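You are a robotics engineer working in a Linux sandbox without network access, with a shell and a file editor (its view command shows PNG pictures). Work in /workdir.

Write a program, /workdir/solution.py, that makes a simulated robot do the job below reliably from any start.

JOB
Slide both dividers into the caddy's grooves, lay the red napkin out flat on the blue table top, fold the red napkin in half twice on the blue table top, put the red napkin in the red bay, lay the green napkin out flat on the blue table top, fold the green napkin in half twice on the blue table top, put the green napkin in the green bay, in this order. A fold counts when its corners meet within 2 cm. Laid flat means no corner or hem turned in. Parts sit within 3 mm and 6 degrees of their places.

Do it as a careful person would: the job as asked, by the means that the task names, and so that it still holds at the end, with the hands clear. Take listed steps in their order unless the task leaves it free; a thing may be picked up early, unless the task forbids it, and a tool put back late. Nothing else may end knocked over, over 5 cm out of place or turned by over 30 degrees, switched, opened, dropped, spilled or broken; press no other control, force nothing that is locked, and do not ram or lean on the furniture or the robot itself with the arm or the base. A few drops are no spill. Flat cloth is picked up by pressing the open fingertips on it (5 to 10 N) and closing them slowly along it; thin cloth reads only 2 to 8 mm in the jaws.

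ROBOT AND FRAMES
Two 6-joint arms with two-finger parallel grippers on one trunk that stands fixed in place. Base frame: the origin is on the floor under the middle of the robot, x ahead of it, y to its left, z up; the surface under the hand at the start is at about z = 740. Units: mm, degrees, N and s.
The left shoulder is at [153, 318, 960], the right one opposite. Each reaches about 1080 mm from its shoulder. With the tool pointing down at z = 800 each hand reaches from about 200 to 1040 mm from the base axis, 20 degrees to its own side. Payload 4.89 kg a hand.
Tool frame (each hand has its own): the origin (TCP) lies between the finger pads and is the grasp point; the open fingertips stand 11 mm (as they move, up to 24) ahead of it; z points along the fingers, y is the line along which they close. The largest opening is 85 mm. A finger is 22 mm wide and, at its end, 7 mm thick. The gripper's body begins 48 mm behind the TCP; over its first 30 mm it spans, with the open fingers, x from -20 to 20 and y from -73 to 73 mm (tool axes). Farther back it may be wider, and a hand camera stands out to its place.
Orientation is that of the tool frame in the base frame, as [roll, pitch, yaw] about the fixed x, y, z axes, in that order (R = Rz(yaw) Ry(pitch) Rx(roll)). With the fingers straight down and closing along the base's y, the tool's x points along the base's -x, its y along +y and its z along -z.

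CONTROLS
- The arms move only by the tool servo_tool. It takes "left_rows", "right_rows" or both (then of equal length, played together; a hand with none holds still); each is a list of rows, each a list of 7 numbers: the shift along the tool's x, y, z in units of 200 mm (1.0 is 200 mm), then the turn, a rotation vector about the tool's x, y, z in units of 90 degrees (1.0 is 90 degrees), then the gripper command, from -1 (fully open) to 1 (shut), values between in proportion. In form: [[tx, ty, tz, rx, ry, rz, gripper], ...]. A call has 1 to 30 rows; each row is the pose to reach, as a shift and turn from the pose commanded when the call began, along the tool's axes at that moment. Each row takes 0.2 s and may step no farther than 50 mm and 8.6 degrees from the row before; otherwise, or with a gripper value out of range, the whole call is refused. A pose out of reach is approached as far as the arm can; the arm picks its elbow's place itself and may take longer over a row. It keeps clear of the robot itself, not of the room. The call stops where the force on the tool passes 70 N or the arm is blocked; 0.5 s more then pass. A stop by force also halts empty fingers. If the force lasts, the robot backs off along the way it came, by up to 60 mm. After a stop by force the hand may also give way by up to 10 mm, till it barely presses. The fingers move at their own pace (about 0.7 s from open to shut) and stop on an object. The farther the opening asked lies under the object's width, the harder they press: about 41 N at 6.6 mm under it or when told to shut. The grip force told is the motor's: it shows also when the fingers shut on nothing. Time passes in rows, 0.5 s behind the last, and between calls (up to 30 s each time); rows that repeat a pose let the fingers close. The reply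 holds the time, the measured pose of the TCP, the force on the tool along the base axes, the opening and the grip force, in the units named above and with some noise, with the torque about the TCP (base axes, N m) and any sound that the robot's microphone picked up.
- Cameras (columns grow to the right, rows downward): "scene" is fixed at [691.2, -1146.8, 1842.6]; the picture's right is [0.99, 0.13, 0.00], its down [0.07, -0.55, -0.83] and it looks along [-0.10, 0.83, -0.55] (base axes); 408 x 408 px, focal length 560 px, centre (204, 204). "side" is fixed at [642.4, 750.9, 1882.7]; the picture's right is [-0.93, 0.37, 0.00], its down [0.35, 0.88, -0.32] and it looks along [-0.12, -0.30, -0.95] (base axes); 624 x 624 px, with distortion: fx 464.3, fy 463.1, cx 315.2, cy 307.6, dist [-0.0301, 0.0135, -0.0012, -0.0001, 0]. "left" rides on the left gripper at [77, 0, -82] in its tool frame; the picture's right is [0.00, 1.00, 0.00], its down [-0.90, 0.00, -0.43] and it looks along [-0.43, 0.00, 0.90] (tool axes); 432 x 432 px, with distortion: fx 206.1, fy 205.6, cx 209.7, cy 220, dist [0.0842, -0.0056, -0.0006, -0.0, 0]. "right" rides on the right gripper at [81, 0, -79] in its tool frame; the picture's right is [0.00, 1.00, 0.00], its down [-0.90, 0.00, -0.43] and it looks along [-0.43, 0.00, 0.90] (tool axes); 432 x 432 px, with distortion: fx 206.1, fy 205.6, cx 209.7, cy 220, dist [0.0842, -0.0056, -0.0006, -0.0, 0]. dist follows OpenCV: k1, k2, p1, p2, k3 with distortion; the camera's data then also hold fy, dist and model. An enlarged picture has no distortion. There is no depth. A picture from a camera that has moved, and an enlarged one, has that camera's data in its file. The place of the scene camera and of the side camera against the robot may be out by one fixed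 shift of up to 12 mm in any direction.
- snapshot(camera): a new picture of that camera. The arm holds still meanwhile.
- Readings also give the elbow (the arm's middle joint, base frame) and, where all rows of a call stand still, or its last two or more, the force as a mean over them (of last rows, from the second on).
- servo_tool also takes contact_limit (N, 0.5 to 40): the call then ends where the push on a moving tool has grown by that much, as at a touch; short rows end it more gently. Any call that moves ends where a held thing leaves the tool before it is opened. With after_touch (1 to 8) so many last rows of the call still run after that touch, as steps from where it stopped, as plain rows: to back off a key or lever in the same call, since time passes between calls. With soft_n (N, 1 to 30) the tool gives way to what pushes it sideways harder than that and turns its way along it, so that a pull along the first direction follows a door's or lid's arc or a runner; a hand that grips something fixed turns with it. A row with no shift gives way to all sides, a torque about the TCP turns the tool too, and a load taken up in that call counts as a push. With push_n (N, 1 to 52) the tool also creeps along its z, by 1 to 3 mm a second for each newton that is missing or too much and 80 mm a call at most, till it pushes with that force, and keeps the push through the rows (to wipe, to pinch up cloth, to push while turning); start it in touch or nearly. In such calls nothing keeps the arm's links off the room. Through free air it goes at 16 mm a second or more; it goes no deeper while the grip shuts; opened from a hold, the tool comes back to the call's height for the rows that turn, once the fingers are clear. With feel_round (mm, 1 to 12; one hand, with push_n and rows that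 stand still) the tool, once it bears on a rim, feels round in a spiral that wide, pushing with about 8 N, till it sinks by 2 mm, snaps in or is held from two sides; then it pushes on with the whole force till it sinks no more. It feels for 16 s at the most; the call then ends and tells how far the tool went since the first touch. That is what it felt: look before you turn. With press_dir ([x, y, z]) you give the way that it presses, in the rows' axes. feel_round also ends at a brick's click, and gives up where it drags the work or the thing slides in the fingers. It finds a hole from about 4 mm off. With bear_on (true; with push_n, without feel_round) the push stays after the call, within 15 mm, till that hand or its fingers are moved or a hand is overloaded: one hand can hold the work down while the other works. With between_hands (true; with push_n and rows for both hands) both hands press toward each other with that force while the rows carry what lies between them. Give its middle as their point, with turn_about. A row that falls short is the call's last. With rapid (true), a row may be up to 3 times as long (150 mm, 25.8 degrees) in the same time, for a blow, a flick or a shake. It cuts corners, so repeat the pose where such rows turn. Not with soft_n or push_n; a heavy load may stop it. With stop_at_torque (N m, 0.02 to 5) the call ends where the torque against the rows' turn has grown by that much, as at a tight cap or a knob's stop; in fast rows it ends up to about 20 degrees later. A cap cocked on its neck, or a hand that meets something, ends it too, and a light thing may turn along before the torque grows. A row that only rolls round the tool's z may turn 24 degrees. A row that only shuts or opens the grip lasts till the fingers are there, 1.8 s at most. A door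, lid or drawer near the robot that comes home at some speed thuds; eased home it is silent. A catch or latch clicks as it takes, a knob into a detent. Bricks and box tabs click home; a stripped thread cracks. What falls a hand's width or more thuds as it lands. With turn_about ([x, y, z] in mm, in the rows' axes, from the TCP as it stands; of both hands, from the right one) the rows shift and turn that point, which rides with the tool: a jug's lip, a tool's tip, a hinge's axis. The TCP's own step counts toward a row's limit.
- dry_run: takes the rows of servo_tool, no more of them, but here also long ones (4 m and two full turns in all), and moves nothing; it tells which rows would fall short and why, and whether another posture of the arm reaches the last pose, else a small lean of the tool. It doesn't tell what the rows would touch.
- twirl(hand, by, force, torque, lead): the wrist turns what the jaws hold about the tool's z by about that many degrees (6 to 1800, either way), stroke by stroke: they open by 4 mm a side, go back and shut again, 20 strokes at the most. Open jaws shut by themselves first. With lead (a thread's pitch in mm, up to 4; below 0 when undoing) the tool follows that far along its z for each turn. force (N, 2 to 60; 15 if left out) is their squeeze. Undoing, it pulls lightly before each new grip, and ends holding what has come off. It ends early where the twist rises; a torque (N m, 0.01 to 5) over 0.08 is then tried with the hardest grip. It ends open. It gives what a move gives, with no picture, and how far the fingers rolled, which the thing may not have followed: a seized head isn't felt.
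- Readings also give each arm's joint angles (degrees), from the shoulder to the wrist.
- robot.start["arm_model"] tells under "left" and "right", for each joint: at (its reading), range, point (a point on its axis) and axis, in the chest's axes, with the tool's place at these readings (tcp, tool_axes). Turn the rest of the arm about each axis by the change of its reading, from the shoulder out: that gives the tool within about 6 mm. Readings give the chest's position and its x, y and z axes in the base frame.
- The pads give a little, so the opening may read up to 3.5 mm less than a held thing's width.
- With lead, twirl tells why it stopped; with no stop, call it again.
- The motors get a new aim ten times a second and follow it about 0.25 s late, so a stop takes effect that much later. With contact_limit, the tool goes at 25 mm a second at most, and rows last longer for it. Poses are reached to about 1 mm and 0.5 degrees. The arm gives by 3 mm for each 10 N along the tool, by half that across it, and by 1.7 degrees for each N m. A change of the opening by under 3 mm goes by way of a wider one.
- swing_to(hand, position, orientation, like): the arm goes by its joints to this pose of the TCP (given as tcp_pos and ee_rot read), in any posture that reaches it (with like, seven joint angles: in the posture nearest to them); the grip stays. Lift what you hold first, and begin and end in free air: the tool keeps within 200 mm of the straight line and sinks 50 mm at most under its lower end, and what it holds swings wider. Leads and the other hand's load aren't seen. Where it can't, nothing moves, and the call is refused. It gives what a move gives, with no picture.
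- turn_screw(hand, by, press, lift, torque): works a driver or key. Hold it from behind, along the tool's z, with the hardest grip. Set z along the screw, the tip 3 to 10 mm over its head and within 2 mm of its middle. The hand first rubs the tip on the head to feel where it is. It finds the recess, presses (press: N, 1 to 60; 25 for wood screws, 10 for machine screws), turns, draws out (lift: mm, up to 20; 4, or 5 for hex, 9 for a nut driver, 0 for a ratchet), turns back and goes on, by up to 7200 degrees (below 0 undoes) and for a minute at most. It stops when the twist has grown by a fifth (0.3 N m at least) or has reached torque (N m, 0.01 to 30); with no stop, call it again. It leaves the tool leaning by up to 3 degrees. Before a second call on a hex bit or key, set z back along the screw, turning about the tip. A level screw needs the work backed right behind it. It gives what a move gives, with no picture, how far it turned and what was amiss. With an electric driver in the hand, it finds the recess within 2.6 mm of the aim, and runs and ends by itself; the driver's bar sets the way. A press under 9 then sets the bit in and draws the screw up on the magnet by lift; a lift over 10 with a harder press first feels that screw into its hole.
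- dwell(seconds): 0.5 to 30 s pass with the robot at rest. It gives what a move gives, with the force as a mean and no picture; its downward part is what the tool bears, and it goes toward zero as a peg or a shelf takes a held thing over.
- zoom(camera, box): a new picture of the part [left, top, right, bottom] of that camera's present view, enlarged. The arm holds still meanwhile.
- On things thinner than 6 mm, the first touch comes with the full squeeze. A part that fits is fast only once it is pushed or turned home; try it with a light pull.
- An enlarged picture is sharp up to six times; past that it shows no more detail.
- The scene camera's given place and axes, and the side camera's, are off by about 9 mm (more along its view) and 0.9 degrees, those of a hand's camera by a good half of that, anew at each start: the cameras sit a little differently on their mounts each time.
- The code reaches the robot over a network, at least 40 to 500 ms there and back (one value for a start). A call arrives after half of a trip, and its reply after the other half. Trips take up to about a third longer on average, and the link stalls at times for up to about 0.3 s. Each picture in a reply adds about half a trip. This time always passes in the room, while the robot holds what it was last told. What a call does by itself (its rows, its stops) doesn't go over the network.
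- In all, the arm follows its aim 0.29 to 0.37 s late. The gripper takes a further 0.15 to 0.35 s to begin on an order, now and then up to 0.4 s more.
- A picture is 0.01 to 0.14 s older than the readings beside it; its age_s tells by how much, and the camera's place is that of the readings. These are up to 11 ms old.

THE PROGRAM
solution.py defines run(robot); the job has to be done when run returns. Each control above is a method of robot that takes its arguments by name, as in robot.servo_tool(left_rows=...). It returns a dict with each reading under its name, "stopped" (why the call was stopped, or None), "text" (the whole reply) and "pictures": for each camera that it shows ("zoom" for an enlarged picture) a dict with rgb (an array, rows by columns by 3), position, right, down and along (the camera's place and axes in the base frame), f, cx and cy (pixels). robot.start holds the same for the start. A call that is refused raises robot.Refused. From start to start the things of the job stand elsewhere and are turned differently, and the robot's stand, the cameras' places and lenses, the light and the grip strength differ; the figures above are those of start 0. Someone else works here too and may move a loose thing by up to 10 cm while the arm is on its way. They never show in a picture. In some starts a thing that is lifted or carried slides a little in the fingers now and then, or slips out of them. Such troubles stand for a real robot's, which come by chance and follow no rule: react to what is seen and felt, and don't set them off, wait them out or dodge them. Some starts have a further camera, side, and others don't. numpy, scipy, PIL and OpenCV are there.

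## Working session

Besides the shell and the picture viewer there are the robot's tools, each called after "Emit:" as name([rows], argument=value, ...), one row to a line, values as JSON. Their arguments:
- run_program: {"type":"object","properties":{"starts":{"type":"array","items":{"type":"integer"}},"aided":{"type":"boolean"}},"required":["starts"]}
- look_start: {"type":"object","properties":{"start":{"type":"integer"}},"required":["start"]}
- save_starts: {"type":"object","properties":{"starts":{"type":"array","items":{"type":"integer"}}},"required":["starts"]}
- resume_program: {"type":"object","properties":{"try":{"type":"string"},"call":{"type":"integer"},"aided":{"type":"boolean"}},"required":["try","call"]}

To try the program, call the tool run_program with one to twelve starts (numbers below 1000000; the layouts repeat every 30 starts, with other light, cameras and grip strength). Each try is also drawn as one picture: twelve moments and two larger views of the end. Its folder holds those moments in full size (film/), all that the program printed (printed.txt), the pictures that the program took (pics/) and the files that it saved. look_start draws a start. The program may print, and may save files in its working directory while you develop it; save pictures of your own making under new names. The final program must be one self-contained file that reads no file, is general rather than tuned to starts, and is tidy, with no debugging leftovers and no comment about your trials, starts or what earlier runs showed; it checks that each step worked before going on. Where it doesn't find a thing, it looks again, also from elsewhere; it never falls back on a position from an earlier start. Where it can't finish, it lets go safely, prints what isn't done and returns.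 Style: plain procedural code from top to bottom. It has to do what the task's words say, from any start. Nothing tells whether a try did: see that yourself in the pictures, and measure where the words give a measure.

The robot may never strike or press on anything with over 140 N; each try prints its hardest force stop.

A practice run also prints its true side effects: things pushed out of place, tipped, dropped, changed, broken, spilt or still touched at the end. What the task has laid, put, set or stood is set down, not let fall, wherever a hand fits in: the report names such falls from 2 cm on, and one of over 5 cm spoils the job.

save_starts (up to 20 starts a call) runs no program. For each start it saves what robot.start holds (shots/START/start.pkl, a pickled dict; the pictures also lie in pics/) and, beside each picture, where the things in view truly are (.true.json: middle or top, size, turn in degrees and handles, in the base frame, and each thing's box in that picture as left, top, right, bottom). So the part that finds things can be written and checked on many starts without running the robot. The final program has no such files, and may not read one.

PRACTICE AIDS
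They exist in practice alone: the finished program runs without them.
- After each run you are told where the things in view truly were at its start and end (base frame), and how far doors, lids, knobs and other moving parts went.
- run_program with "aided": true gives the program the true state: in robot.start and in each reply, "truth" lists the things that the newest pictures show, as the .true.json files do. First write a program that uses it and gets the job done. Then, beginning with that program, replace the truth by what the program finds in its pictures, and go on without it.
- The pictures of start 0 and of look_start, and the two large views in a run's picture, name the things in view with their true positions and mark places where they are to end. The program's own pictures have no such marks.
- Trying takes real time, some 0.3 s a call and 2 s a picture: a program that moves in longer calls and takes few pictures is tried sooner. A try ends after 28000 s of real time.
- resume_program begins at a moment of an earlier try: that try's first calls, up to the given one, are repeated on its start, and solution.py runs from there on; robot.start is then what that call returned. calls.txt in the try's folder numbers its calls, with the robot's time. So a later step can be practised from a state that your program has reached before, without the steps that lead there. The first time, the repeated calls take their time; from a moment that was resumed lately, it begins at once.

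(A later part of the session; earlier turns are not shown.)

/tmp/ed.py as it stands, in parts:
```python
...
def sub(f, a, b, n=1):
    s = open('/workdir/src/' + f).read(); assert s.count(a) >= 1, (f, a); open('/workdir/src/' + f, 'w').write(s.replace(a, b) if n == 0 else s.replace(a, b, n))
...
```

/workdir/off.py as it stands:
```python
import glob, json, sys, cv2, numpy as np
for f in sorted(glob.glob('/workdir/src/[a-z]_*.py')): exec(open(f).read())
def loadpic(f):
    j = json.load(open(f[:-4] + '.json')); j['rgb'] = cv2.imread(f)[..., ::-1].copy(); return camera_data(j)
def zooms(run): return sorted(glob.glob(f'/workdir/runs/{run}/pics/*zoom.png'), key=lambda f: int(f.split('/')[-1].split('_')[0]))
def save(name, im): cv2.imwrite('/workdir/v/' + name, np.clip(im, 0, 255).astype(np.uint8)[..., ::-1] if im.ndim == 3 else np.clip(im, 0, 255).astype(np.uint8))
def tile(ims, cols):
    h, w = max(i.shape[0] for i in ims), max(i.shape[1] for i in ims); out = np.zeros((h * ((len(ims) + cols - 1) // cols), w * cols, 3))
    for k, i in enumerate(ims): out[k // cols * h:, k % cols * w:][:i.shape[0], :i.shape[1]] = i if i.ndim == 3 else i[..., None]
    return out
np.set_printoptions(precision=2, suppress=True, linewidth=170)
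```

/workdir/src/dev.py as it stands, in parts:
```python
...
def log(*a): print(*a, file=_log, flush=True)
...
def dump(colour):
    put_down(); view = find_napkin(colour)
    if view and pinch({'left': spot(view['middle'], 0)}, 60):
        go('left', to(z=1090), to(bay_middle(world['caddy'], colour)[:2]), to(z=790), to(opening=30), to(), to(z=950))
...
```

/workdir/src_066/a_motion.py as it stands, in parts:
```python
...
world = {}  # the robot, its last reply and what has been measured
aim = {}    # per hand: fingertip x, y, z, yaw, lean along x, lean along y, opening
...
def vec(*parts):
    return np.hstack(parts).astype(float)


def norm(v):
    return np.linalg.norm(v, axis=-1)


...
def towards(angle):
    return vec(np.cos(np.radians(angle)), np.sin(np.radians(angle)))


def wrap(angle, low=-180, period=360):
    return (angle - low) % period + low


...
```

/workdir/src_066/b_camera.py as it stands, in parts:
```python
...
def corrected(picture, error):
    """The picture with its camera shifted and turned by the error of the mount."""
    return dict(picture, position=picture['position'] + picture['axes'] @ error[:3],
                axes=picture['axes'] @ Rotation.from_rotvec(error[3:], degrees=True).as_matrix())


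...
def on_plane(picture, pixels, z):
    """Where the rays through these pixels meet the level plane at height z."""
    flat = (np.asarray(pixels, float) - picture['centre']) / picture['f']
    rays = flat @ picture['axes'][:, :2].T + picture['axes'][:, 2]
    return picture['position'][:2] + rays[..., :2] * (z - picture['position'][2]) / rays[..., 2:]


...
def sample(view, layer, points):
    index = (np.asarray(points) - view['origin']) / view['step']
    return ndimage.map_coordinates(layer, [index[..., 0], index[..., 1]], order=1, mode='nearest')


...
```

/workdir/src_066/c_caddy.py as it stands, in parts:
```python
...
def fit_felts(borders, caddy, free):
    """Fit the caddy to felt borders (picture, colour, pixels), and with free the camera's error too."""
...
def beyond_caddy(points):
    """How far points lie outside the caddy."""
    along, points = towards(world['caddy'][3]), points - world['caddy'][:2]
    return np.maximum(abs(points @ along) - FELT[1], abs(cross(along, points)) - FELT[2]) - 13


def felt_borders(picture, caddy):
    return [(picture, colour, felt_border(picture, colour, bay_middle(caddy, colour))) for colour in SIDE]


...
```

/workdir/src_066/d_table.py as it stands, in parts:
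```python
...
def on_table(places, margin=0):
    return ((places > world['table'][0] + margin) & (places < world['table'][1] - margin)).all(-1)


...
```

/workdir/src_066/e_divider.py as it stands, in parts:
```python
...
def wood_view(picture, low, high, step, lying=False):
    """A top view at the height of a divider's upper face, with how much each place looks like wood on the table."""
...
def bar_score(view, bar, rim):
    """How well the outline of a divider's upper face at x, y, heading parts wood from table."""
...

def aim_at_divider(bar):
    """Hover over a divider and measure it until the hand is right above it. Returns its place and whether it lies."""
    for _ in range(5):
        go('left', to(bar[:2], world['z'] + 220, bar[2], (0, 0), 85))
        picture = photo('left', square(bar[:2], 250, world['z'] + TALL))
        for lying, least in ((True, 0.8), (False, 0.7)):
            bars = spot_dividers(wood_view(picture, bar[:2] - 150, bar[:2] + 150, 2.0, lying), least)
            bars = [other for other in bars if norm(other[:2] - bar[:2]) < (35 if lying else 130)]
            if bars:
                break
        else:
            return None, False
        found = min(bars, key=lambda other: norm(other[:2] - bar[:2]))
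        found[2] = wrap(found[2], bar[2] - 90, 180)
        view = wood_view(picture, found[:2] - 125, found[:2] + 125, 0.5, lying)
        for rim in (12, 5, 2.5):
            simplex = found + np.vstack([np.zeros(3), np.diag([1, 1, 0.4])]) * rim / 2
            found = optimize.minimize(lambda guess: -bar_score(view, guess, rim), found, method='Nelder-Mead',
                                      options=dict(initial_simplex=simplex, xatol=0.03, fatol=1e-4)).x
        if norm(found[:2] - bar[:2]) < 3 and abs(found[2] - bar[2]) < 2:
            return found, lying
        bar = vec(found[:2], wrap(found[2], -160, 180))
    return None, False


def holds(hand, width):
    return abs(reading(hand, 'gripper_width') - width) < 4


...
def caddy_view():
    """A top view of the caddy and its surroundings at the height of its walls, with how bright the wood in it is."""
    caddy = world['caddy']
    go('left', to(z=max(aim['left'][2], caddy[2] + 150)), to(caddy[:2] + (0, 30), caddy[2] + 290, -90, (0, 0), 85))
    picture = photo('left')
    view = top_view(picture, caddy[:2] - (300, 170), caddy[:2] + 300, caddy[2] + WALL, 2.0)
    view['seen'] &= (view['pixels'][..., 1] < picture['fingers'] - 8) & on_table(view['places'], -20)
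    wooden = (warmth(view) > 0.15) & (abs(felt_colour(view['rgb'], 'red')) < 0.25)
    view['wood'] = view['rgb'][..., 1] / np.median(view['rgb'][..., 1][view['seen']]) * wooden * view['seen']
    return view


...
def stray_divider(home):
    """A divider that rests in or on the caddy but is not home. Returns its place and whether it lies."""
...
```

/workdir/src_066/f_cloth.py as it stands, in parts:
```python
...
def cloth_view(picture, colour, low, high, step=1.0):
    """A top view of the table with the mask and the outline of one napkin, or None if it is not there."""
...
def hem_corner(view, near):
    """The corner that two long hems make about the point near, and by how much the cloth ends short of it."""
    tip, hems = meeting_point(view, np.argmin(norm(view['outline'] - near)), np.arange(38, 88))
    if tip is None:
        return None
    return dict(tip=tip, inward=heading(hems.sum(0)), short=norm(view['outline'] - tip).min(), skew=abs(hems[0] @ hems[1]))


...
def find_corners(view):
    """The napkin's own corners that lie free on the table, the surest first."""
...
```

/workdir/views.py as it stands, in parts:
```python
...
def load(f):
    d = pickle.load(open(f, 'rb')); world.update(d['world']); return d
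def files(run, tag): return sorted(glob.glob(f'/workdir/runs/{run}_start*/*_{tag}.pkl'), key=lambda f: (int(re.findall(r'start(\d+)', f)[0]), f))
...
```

View /workdir/v/a.png

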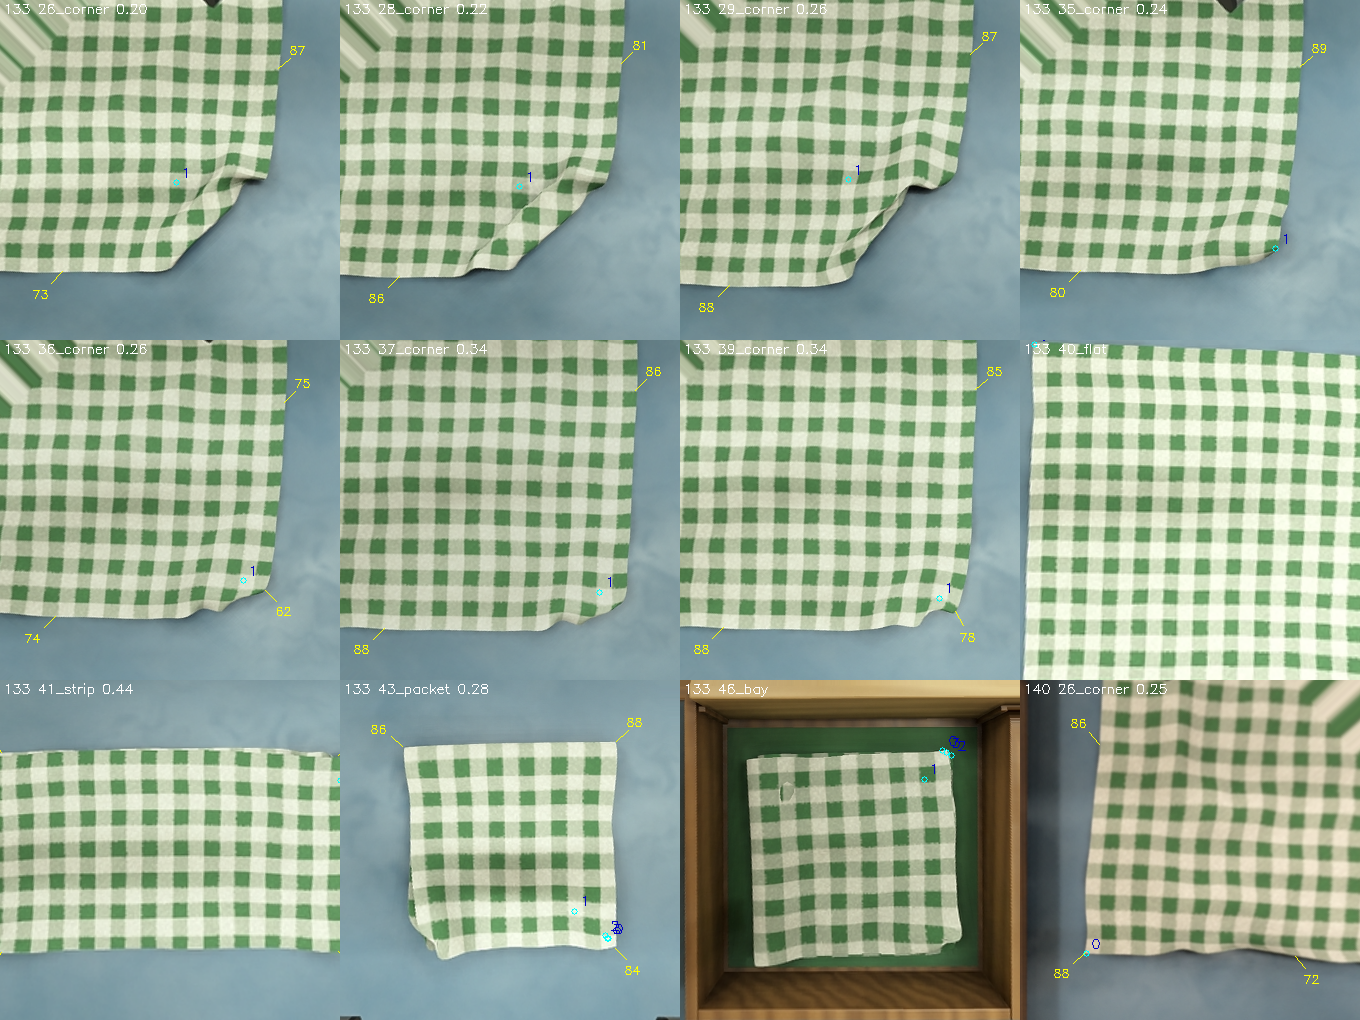

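```bash
cd /workdir && cat > /tmp/c.py <<'EOF'
import sys; sys.argv=['x']; __name__='m'; exec(open('/workdir/views.py').read())
from multiprocessing import Pool
def trace(*a): pass
def one(f):
    try:
        d=load(f)
        if not d['box'] or not d['truth']: return None
        lo,hi=d['box']; v=cloth_view(d['picture'],d['colour'],lo,hi+1)
        name=f.split('/')[-1][:-4]; L=open(f.rsplit('/',1)[0]+'/log.txt',errors='ignore').read().split('\n')
        i=[k for k,l in enumerate(L) if 'VIEW '+name in l][0]
        m=re.search(r"'tip': array\(\[\s*([-\d.]+)\s*,\s*([-\d.]+)\s*\]\)",L[i+2])
        if not m: return None
        c=hem_corner(v,vec(float(m[1]),float(m[2])))
        if not c: return None
        T=np.array(d['truth'][0],float); t=T[np.argmin(norm(T[:,:2]-c['tip']))]
        inside=sample(v,v['mask']*1.0,[t[:2]])[0]>0.5
        tuck=norm(v['outline']-t[:2]).min()*(1 if inside else -1)
        cs=[k for k in find_corners(v) if norm(k['tip']-c['tip'])<20]
        return dict(f=f,short=c['short'],skew=c['skew'],tuck=tuck,z=t[2]-741,off=norm(t[:2]-c['tip']),score=cs[0]['score'] if cs else 0,dsharp=norm(cs[0]['tip']-t[:2]) if cs else -1,turn=wrap(cs[0]['inward']-c['inward']) if cs else 0,c=c,t=t,cs=cs)
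    except Exception as e: return None
import multiprocessing as mp
fs=[f for r in ('058','061','062','063','064','065','066') for f in files(r,'corner')]
import os; print(len(fs),os.cpu_count())
R=[r for r in map(one,fs) if r]
pickle.dump(R,open('/tmp/corners.pkl','wb'))
for r in sorted(R,key=lambda r:r['short']):
    if 4.5<r['short']<13 or (r['tuck']>2.5 and r['short']<13): print(r['f'][14:-11],'short %.1f skew %.2f score %.2f turn %d | tuck %.1f z %d off %.0f dsharp %.0f'%(r['short'],r['skew'],r['score'],r['turn'],r['tuck'],r['z'],r['off'],r['dsharp']), '  <<<<' if r['tuck']>3.5 and r['z']<8 else '')
EOF
time python3 /tmp/c.py
```

```text
433 2
061_start88/30 short 4.5 skew 0.07 score 0.92 turn 4 | tuck -1.6 z 2 off 4 dsharp 1 
058_start66/07 short 4.5 skew 0.12 score 0.89 turn 1 | tuck -1.7 z 0 off 7 dsharp 1 
065_start121/29 short 4.6 skew 0.04 score 0.88 turn 0 | tuck 0.5 z 0 off 4 dsharp 1 
066_start132/06 short 4.6 skew 0.03 score 0.89 turn -2 | tuck 0.5 z 0 off 5 dsharp 2 
065_start126/26 short 4.6 skew 0.10 score 0.61 turn -7 | tuck 0.6 z 17 off 11 dsharp 9 
066_start140/23 short 4.7 skew 0.08 score 0.88 turn 3 | tuck -0.8 z 0 off 6 dsharp 1 
065_start126/25 short 4.7 skew 0.04 score 0.80 turn -2 | tuck -0.8 z 13 off 4 dsharp 2 
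066_start134/42 short 4.8 skew 0.07 score 0.00 turn 0 | tuck 0.8 z 9 off 6 dsharp -1 
066_start140/06 short 4.9 skew 0.11 score 0.69 turn 3 | tuck 0.3 z 0 off 6 dsharp 6 
058_start69/06 short 4.9 skew 0.02 score 0.90 turn 0 | tuck -1.1 z 4 off 4 dsharp 1 
061_start95/08 short 4.9 skew 0.00 score 0.89 turn -2 | tuck 0.3 z 6 off 5 dsharp 2 
065_start128/15 short 4.9 skew 0.06 score 0.80 turn 6 | tuck -1.4 z 0 off 10 dsharp 6 
065_start127/22 short 4.9 skew 0.02 score 0.83 turn -2 | tuck 0.5 z 11 off 5 dsharp 3 
065_start128/07 short 5.0 skew 0.06 score 0.00 turn 0 | tuck -1.6 z 0 off 10 dsharp -1 
065_start121/31 short 5.0 skew 0.05 score 0.00 turn 0 | tuck 0.3 z 7 off 5 dsharp -1 
058_start69/16 short 5.0 skew 0.05 score 0.00 turn 0 | tuck 0.4 z 11 off 5 dsharp -1 
062_start107/13 short 5.0 skew 0.05 score 0.84 turn 0 | tuck -2.1 z 8 off 4 dsharp 2 
065_start123/27 short 5.1 skew 0.07 score 0.88 turn 1 | tuck -1.9 z 6 off 4 dsharp 1 
065_start124/31 short 5.2 skew 0.08 score 0.00 turn 0 | tuck 0.7 z 0 off 8 dsharp -1 
066_start142/10 short 5.2 skew 0.02 score 0.88 turn 0 | tuck 0.5 z 0 off 6 dsharp 2 
065_start120/16 short 5.2 skew 0.07 score 0.84 turn 6 | tuck 0.9 z 0 off 6 dsharp 3 
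058_start70/09 short 5.3 skew 0.03 score 0.82 turn 0 | tuck 0.3 z 16 off 5 dsharp 1 
061_start89/34 short 5.3 skew 0.34 score 0.00 turn 0 | tuck -1.0 z 2 off 32 dsharp -1 
066_start134/06 short 5.3 skew 0.05 score 0.87 turn 0 | tuck -0.6 z 11 off 5 dsharp 1 
061_start89/31 short 5.4 skew 0.02 score 0.86 turn -1 | tuck -1.8 z 0 off 4 dsharp 0 
066_start140/24 short 5.5 skew 0.06 score 0.00 turn 0 | tuck 2.1 z 8 off 8 dsharp -1 
058_start70/21 short 5.5 skew 0.12 score 0.80 turn 1 | tuck 3.0 z 0 off 21 dsharp 16 
058_start70/11 short 5.5 skew 0.10 score 0.86 turn -2 | tuck 0.5 z 0 off 6 dsharp 3 
058_start64/10 short 5.5 skew 0.23 score 0.80 turn 11 | tuck 0.2 z 7 off 12 dsharp 3 
062_start107/21 short 5.8 skew 0.08 score 0.68 turn 7 | tuck -1.2 z 0 off 11 dsharp 4 
061_start86/12 short 5.9 skew 0.02 score 0.90 turn -3 | tuck -1.2 z 0 off 5 dsharp 0 
065_start128/32 short 5.9 skew 0.17 score 0.66 turn -5 | tuck 0.7 z 0 off 5 dsharp 1 
062_start100/21 short 6.0 skew 0.16 score 0.00 turn 0 | tuck 0.5 z 8 off 8 dsharp -1 
065_start129/07 short 6.0 skew 0.03 score 0.88 turn -12 | tuck -0.8 z 1 off 8 dsharp 1 
065_start131/25 short 6.0 skew 0.03 score 0.00 turn 0 | tuck -0.8 z 7 off 6 dsharp -1 
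058_start69/13 short 6.2 skew 0.04 score 0.85 turn 0 | tuck 0.6 z 0 off 6 dsharp 1 
066_start139/05 short 6.2 skew 0.11 score 0.85 turn 10 | tuck 0.4 z 0 off 11 dsharp 2 
065_start130/08 short 6.2 skew 0.04 score 0.00 turn 0 | tuck -0.8 z 9 off 6 dsharp -1 
066_start140/08 short 6.3 skew 0.05 score 0.77 turn 8 | tuck 0.5 z 0 off 10 dsharp 3 
065_start131/08 short 6.3 skew 0.09 score 0.00 turn 0 | tuck -0.9 z 12 off 6 dsharp -1 
066_start135/09 short 6.4 skew 0.09 score 0.87 turn 0 | tuck 0.4 z 0 off 6 dsharp 1 
061_start91/21 short 6.4 skew 0.01 score 0.90 turn -4 | tuck 0.4 z 0 off 7 dsharp 2 
066_start136/27 short 6.5 skew 0.03 score 0.84 turn 1 | tuck 0.1 z 4 off 6 dsharp 2 
061_start85/31 short 6.6 skew 0.06 score 0.86 turn -1 | tuck 0.2 z 11 off 6 dsharp 3 
065_start126/24 short 6.6 skew 0.16 score 0.84 turn -3 | tuck 0.6 z 0 off 8 dsharp 4 
061_start91/17 short 6.8 skew 0.07 score 0.91 turn -10 | tuck 0.2 z 0 off 10 dsharp 2 
066_start138/25 short 6.8 skew 0.06 score 0.00 turn 0 | tuck 0.5 z 8 off 7 dsharp -1 
061_start91/19 short 6.9 skew 0.03 score 0.92 turn -7 | tuck 0.1 z 0 off 8 dsharp 2 
061_start88/27 short 6.9 skew 0.20 score 0.79 turn 23 | tuck -0.8 z 0 off 19 dsharp 1 
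066_start141/08 short 6.9 skew 0.02 score 0.00 turn 0 | tuck 0.6 z 10 off 8 dsharp -1 
061_start92/28 short 7.0 skew 0.01 score 0.00 turn 0 | tuck -0.7 z 8 off 6 dsharp -1 
061_start94/34 short 7.0 skew 0.04 score 0.88 turn 0 | tuck -0.7 z 2 off 6 dsharp 1 
066_start136/45 short 7.0 skew 0.18 score 0.69 turn -2 | tuck -1.5 z 0 off 6 dsharp 5 
062_start107/18 short 7.3 skew 0.03 score 0.82 turn 0 | tuck 0.6 z 7 off 8 dsharp 2 
061_start84/06 short 7.3 skew 0.00 score 0.85 turn 0 | tuck -1.0 z 13 off 7 dsharp 1 
066_start134/07 short 7.4 skew 0.03 score 0.84 turn 3 | tuck 0.6 z 4 off 9 dsharp 3 
066_start133/35 short 7.4 skew 0.26 score 0.00 turn 0 | tuck 0.3 z -1 off 8 dsharp -1 
066_start133/36 short 7.4 skew 0.28 score 0.00 turn 0 | tuck 12.0 z 0 off 23 dsharp -1   <<<<
061_start94/37 short 7.5 skew 0.06 score 0.00 turn 0 | tuck -1.1 z 0 off 9 dsharp -1 
062_start100/23 short 7.5 skew 0.16 score 0.00 turn 0 | tuck 0.4 z 9 off 11 dsharp -1 
061_start84/33 short 7.5 skew 0.08 score 0.76 turn -1 | tuck -0.6 z 0 off 8 dsharp 3 
058_start67/14 short 7.6 skew 0.08 score 0.00 turn 0 | tuck 0.9 z 0 off 10 dsharp -1 
065_start126/09 short 7.6 skew 0.05 score 0.86 turn 16 | tuck 0.8 z 0 off 15 dsharp 1 
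061_start91/15 short 7.6 skew 0.19 score 0.80 turn -22 | tuck 0.4 z 0 off 18 dsharp 2 
065_start127/20 short 7.7 skew 0.03 score 0.00 turn 0 | tuck 0.6 z 13 off 8 dsharp -1 
066_start137/34 short 7.7 skew 0.11 score 0.00 turn 0 | tuck 0.8 z 10 off 8 dsharp -1 
061_start89/29 short 7.7 skew 0.05 score 0.84 turn 3 | tuck 0.3 z 7 off 8 dsharp 3 
066_start133/37 short 7.8 skew 0.23 score 0.00 turn 0 | tuck 15.6 z 0 off 24 dsharp -1   <<<<
066_start134/34 short 7.9 skew 0.07 score 0.00 turn 0 | tuck 3.0 z 8 off 12 dsharp -1 
058_start70/18 short 7.9 skew 0.09 score 0.00 turn 0 | tuck 2.6 z 0 off 11 dsharp -1 
065_start130/32 short 7.9 skew 0.09 score 0.00 turn 0 | tuck 0.4 z 11 off 8 dsharp -1 
065_start124/39 short 8.0 skew 0.02 score 0.86 turn 0 | tuck 0.4 z 0 off 8 dsharp 1 
058_start69/14 short 8.0 skew 0.01 score 0.00 turn 0 | tuck 0.2 z 11 off 8 dsharp -1 
061_start95/07 short 8.1 skew 0.31 score 0.00 turn 0 | tuck 0.4 z 1 off 22 dsharp -1 
061_start85/08 short 8.2 skew 0.02 score 0.75 turn -4 | tuck 1.1 z 13 off 9 dsharp 4 
061_start84/30 short 8.2 skew 0.11 score 0.73 turn 17 | tuck -0.8 z 4 off 11 dsharp 3 
066_start140/26 short 8.4 skew 0.16 score 0.89 turn -1 | tuck -1.0 z 0 off 7 dsharp 0 
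066_start135/08 short 8.4 skew 0.11 score 0.84 turn -2 | tuck 0.3 z 0 off 9 dsharp 1 
058_start67/09 short 8.5 skew 0.04 score 0.00 turn 0 | tuck 3.2 z 0 off 12 dsharp -1 
061_start94/08 short 8.5 skew 0.15 score 0.83 turn -5 | tuck 1.3 z 17 off 10 dsharp 3 
065_start128/33 short 8.5 skew 0.43 score 0.84 turn 3 | tuck 0.6 z 0 off 13 dsharp 1 
065_start120/18 short 8.6 skew 0.07 score 0.85 turn 0 | tuck 0.4 z 13 off 9 dsharp 1 
065_start122/08 short 8.6 skew 0.04 score 0.81 turn 1 | tuck 0.2 z 17 off 9 dsharp 2 
065_start128/14 short 8.7 skew 0.01 score 0.85 turn -1 | tuck 0.8 z 5 off 9 dsharp 2 
065_start124/35 short 8.8 skew 0.04 score 0.85 turn -5 | tuck 0.5 z 0 off 9 dsharp 1 
058_start60/15 short 8.8 skew 0.11 score 0.00 turn 0 | tuck 4.6 z 0 off 14 dsharp -1   <<<<
065_start123/29 short 8.8 skew 0.10 score 0.00 turn 0 | tuck 1.5 z 9 off 10 dsharp -1 
058_start70/16 short 9.1 skew 0.07 score 0.00 turn 0 | tuck 2.8 z 0 off 13 dsharp -1 
066_start140/25 short 9.4 skew 0.20 score 0.89 turn -2 | tuck -0.8 z 0 off 9 dsharp 0 
065_start128/10 short 9.4 skew 0.02 score 0.80 turn -2 | tuck 0.5 z 16 off 10 dsharp 2 
061_start86/13 short 9.5 skew 0.03 score 0.00 turn 0 | tuck -0.6 z 13 off 9 dsharp -1 
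061_start86/08 short 9.7 skew 0.01 score 0.81 turn -1 | tuck -1.9 z 16 off 8 dsharp 1 
061_start89/32 short 9.8 skew 0.22 score 0.66 turn 23 | tuck -1.8 z 3 off 14 dsharp 2 
065_start125/40 short 9.8 skew 0.13 score 0.61 turn 16 | tuck 1.7 z 17 off 12 dsharp 11 
065_start124/43 short 9.9 skew 0.00 score 0.00 turn 0 | tuck 0.7 z 0 off 11 dsharp -1 
061_start92/26 short 10.1 skew 0.06 score 0.00 turn 0 | tuck 1.7 z 7 off 12 dsharp -1 
058_start63/15 short 10.2 skew 0.09 score 0.86 turn -1 | tuck 0.4 z 0 off 10 dsharp 3 
058_start63/17 short 10.3 skew 0.09 score 0.85 turn -1 | tuck 0.4 z 0 off 11 dsharp 3 
065_start120/24 short 10.3 skew 0.04 score 0.86 turn 7 | tuck 0.5 z 8 off 11 dsharp 2 
062_start100/19 short 10.4 skew 0.00 score 0.00 turn 0 | tuck -1.5 z 11 off 9 dsharp -1 
066_start135/06 short 10.4 skew 0.06 score 0.85 turn 0 | tuck 0.5 z 19 off 10 dsharp 2 
066_start133/39 short 10.4 skew 0.15 score 0.77 turn -12 | tuck 9.2 z 0 off 25 dsharp 16   <<<<
058_start67/07 short 10.5 skew 0.01 score 0.00 turn 0 | tuck 5.3 z 0 off 16 dsharp -1   <<<<
065_start127/06 short 10.5 skew 0.01 score 0.71 turn -2 | tuck 0.4 z 13 off 11 dsharp 1 
058_start69/09 short 10.6 skew 0.00 score 0.81 turn 0 | tuck 0.5 z 17 off 10 dsharp 1 
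058_start61/19 short 10.6 skew 0.09 score 0.00 turn 0 | tuck 2.8 z 8 off 14 dsharp -1 
058_start63/13 short 10.7 skew 0.09 score 0.00 turn 0 | tuck 0.3 z 0 off 11 dsharp -1 
058_start61/06 short 10.8 skew 0.02 score 0.84 turn 5 | tuck -1.1 z 21 off 10 dsharp 1 
065_start124/45 short 10.8 skew 0.04 score 0.00 turn 0 | tuck 5.8 z 0 off 18 dsharp -1   <<<<
058_start70/20 short 10.8 skew 0.12 score 0.00 turn 0 | tuck 3.2 z 0 off 14 dsharp -1 
066_start136/26 short 11.0 skew 0.05 score 0.86 turn 0 | tuck 0.3 z 5 off 11 dsharp 2 
061_start93/25 short 11.0 skew 0.11 score 0.67 turn -9 | tuck 4.5 z 10 off 16 dsharp 7 
058_start60/13 short 11.2 skew 0.03 score 0.00 turn 0 | tuck 4.6 z 0 off 16 dsharp -1   <<<<
066_start138/24 short 11.2 skew 0.06 score 0.00 turn 0 | tuck 1.7 z 8 off 13 dsharp -1 
062_start107/26 short 11.4 skew 0.44 score 0.00 turn 0 | tuck 16.5 z 4 off 35 dsharp -1   <<<<
061_start93/21 short 11.5 skew 0.02 score 0.00 turn 0 | tuck 2.4 z 9 off 14 dsharp -1 
062_start100/17 short 11.5 skew 0.02 score 0.67 turn -4 | tuck -1.4 z 18 off 10 dsharp 2 
058_start63/09 short 11.5 skew 0.07 score 0.00 turn 0 | tuck 7.6 z -1 off 22 dsharp -1   <<<<
065_start120/22 short 11.5 skew 0.17 score 0.78 turn 0 | tuck 0.5 z 9 off 12 dsharp 2 
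058_start67/11 short 11.5 skew 0.10 score 0.00 turn 0 | tuck 6.1 z 0 off 20 dsharp -1   <<<<
061_start86/15 short 11.9 skew 0.05 score 0.00 turn 0 | tuck 1.6 z 11 off 17 dsharp -1 
058_start61/14 short 12.6 skew 0.00 score 0.00 turn 0 | tuck 3.2 z 7 off 16 dsharp -1 
065_start130/30 short 12.8 skew 0.06 score 0.00 turn 0 | tuck 4.8 z 9 off 18 dsharp -1 
061_start89/27 short 13.0 skew 0.06 score 0.00 turn 0 | tuck 1.0 z 8 off 14 dsharp -1 
real	0m17.971s
user	0m15.862s
sys	0m1.910s
```

```bash
cd /workdir && cat /tmp/ed.py; cat > /tmp/d.py <<'EOF'
exec(open('/workdir/off.py').read())
def trace(*a): pass
Z=zooms('066_start143'); P=[loadpic(f) for f in Z]
world['z']=740.; world['table']=np.array([[331,-88],[880,848.]]); caddy=vec(589,45,746,0)
b=[]
for p in P[1:6]: b+=felt_borders(p,caddy)
val,mis=fit_felts(b,caddy,True); print(val,mis); err=val[4:]; world['caddy']=vec(588.1,42.9,746,.4)
def pic(i):
    p=corrected(P[i],err); p['fingers']=268 if p['f']<210 else 1000; return p
cur=[0]
def photo(h,points=None): return pic(cur[0])
def go(*a,**k): pass
aim['left']=np.zeros(7)
for i,p in enumerate(P):
    if p['f']<210: print(i,p['position'].round())
EOF
python3 /tmp/d.py
```

```text
import re
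def sub(f, a, b, n=1):
    s = open('/workdir/src/' + f).read(); assert s.count(a) >= 1, (f, a); open('/workdir/src/' + f, 'w').write(s.replace(a, b) if n == 0 else s.replace(a, b, n))
def fn(f, name, new):
    s = open('/workdir/src/' + f).read(); m = re.search(r'^def %s\(.*?(?=^\S|\Z)' % name, s, re.S | re.M); assert m, name
    open('/workdir/src/' + f, 'w').write(s[:m.start()] + (new.strip('\n') + '\n\n\n' if new else '') + s[m.end():])
[588.86  43.96 746.     0.08   3.79  -5.14   0.57  -0.31  -0.23  -0.18] 0.19415053215768197
```

```bash
cd /workdir && cat >> /tmp/d.py <<'EOF'
for i,p in enumerate(P): print(i,p['position'].round(),round(p['f']),end=' | ')
cur[0]=13; world['empty caddy']=caddy_view()
cur[0]=47; v=caddy_view(); print(stray_divider(['red']))
e=world['empty caddy']; before = ndimage.maximum_filter(e['wood'] * (beyond_caddy(v['places']) < 10), 3); new=(v['wood']>1.1*before)&e['seen']
save('a.png',cv2.resize(tile([e['rgb'],v['rgb'],e['wood']*150,v['wood']*150,new*255.],3),None,fx=2,fy=1.6))
EOF
python3 /tmp/d.py
```

```text
[588.86  43.96 746.     0.08   3.79  -5.14   0.57  -0.31  -0.23  -0.18] 0.19415053215768197
0 [ 442.  349. 1325.] 221 | 1 [ 559.   33. 1091.] 221 | 2 [ 651.    6. 1122.] 313 | 3 [ 464.   33. 1122.] 356 | 4 [ 471.  156. 1090.] 319 | 5 [ 701.   60. 1121.] 337 | 6 [ 558.   43. 1087.] 221 | 7 [ 648.   71. 1121.] 313 | 8 [ 462.   44. 1121.] 354 | 9 [ 469.  -78. 1088.] 332 | 10 [ 699.   18. 1120.] 324 | 11 [ 590.  121. 1042.] 307 | 12 [ 590.  151. 1142.] 221 | 13 [ 588.  122. 1042.] 307 | 14 [ 444.  349. 1326.] 221 | 15 [ 594.  364. 1066.] 392 | 16 [ 601.  365. 1066.] 391 | 17 [566. 121. 944.] 221 | 18 [ 589.  123. 1041.] 306 | 19 [ 444.  351. 1326.] 221 | 20 [ 708.  450. 1065.] 362 | 21 [ 712.  448. 1065.] 370 | 22 [ 588.  121. 1042.] 306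 | 23 [ 413.  242. 1326.] 221 | 24 [ 666.  336. 1066.] 400 | 25 [ 674.  352. 1066.] 397 | 26 [609. 120. 944.] 225 | 27 [ 588.  122. 1044.] 308 | 28 [ 413.  464. 1325.] 221 | 29 [ 680.  335. 1066.] 396 | 30 [ 675.  361. 1066.] 394 | 31 [ 674.  353. 1066.] 396 | 32 [610. 119. 945.] 223 | 33 [ 588.  121. 1043.] 308 | 34 [ 445.  353. 1327.] 221 | 35 [ 666.  341. 1066.] 397 | 36 [ 676.  359. 1067.] 397 | 37 [ 678.  363. 1067.] 397 | 38 [609. 120. 946.] 223 | 39 [ 587.  118. 1043.] 310 | 40 [ 413.  240. 1326.] 221 | 41 [ 684.  330. 1067.] 391 | 42 [ 674.  352. 1066.] 397 | 43 [ 674.  358. 1066.] 394 | 44 [609. 120. 944.] 222 | 45 [ 588.  120. 1042.] 307 | 46 [ 410.  461. 1328.] 221 | 47 [ 587.  150. 1143.] 221 | 48 [ 587.  120. 1042.] 306 | 49 [ 440.  349. 1327.] 221 | 50 [ 587.  150. 1141.] 221 | 51 [ 586.  120. 1042.] 306 | 52 [ 411.  239. 1326.] 221 | 53 [ 586.  151. 1143.] 221 | 54 [ 586.  120. 1042.] 306 | 55 [ 410.  459. 1326.] 221 | 56 [ 586.  150. 1142.] 221 | 57 [ 587.  120. 1042.] 306 | 58 [ 441.  350. 1327.] 221 | 59 [ 586.  151. 1143.] 221 | 60 [ 586.  120. 1042.] 306 | 61 [ 411.  239. 1327.] 221 | 62 [ 586.  150. 1142.] 221 | 63 [ 586.  120. 1042.] 306 | 64 [ 411.  460. 1327.] 221 | 65 [ 587.  148. 1142.] 221 | (array([522.1, -93.1,   6. ]), True)
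```

```bash
cd /workdir && sed -i 's/cur\[0\]=13;/cur[0]=12;/; s/^for i,p in enumerate(P): print(i.*$//' /tmp/d.py && python3 /tmp/d.py
```

```text
[588.86  43.96 746.     0.08   3.79  -5.14   0.57  -0.31  -0.23  -0.18] 0.19415053215768197
(array([444.1, -93.1,  -4. ]), False)
```

View /workdir/v/a.png

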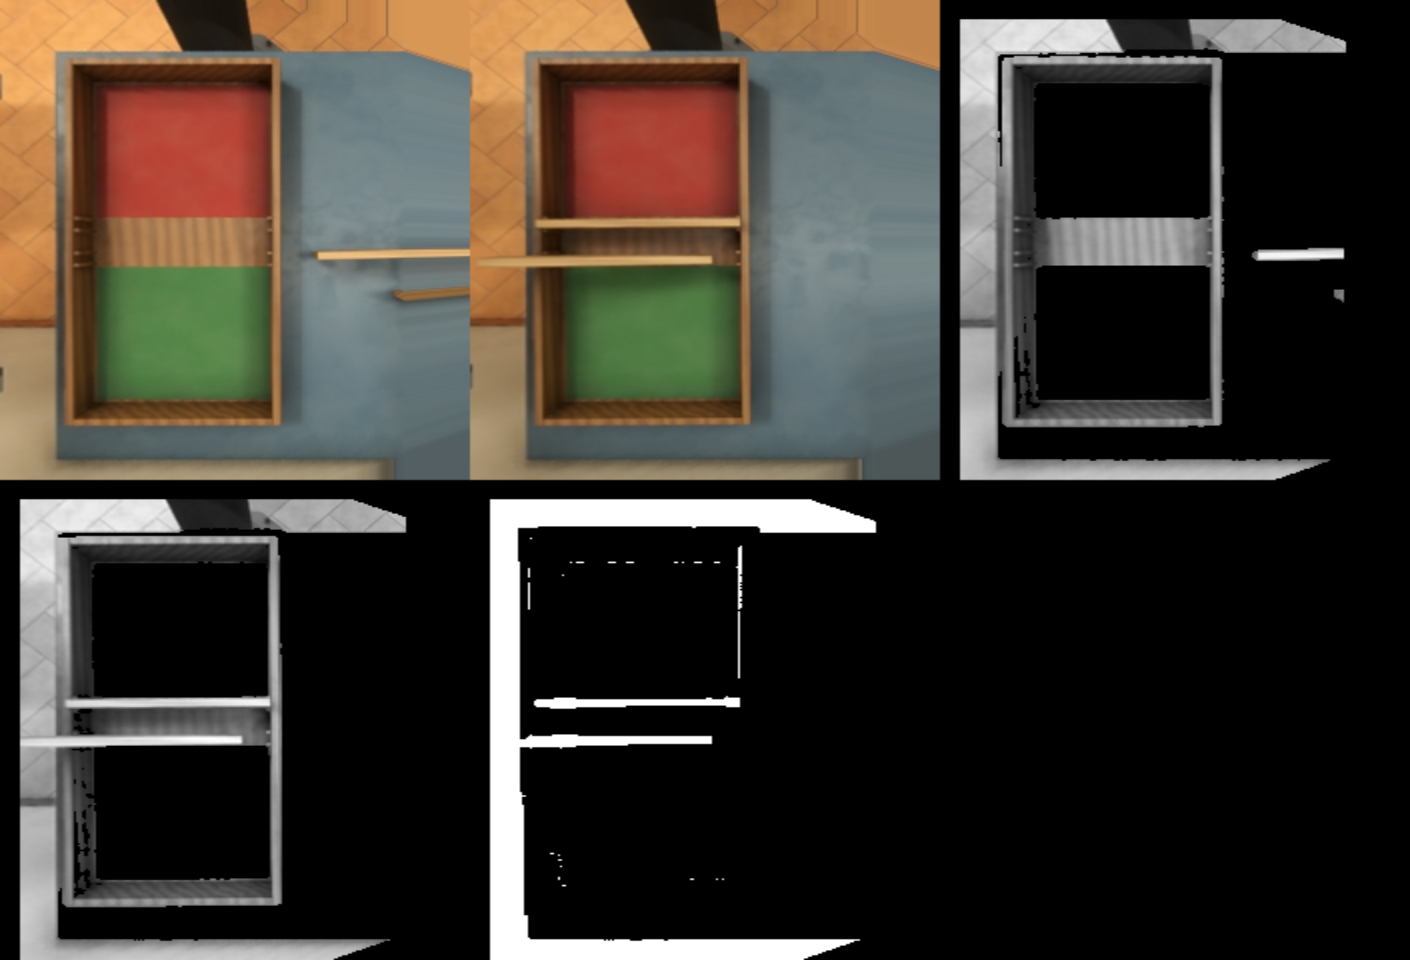

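```bash
cd /workdir && python3 - <<'EOF'
exec(open('/tmp/ed.py').read())
sub('e_divider.py', """    view['seen'] &= (view['pixels'][..., 1] < picture['fingers'] - 8) & on_table(view['places'], -20)
""", """    view['seen'] &= view['pixels'][..., 1] < picture['fingers'] - 8
    view['seen'] &= (beyond_caddy(view['places']) < 2) | on_table(on_plane(picture, view['pixels'], world['z']), 8)
""")
sub('e_divider.py', """        view = wood_view(picture, found[:2] - 125, found[:2] + 125, 0.5, lying)
""", """        view = wood_view(picture, found[:2] - 160, found[:2] + 160, 0.5, lying)
        shifted = [found + vec(shift * towards(found[2]), 0) for shift in range(-44, 45, 2)]
        found = max(shifted, key=lambda guess: bar_score(view, guess, 8))
""")
EOF
cat >> /tmp/d.py <<'EOF'
_v=[]
def one(i,bar):
    cur[0]=i
    global norm
    src=open('/workdir/src/e_divider.py').read(); f=src[src.index('def aim_at_divider'):src.index('def holds(')].replace('def aim_at_divider','def aim1').replace("        if norm(found[:2] - bar[:2]) < 3","        return found, lying\n        if norm(found[:2] - bar[:2]) < 3")
    exec(f,globals()); return aim1(vec(bar))
for i,t in ((15,(604,288,-88)),(16,(604,288,-88)),(20,(690,375,-107)),(21,(690,375,-107)),(24,(660,258,-99)),(25,(660,258,-99)),(29,(661,256,-98)),(30,(661,256,-98)),(31,(661,256,-98)),(35,(662,254,-98)),(36,(662,254,-98)),(37,(662,254,-98))):
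    p=P[i]; print(i,t,one(i,vec(t)+(0,10,0)))
EOF
python3 /tmp/d.py
```

```text
[588.86  43.96 746.     0.08   3.79  -5.14   0.57  -0.31  -0.23  -0.18] 0.19415053215768197
(array([610.1,  14.9, -90. ]), False)
15 (604, 288, -88) (array([604.13, 288.04, -88.22]), False)
16 (604, 288, -88) (array([603.98, 288.05, -88.21]), False)
20 (690, 375, -107) (array([ 690.18,  374.45, -107.48]), False)
21 (690, 375, -107) (array([ 689.99,  374.32, -107.47]), False)
24 (660, 258, -99) (array([660.2 , 257.9 , -98.28]), False)
25 (660, 258, -99) (array([660.01, 258.29, -98.53]), False)
29 (661, 256, -98) (array([661.11, 255.85, -98.05]), False)
30 (661, 256, -98) (array([661.68, 257.36, -97.74]), False)
31 (661, 256, -98) (array([661.49, 256.51, -97.81]), False)
35 (662, 254, -98) (array([662.51, 254.03, -97.62]), False)
36 (662, 254, -98) (array([662.6 , 255.45, -97.78]), False)
37 (662, 254, -98) (array([662.85, 256.16, -97.66]), False)
```

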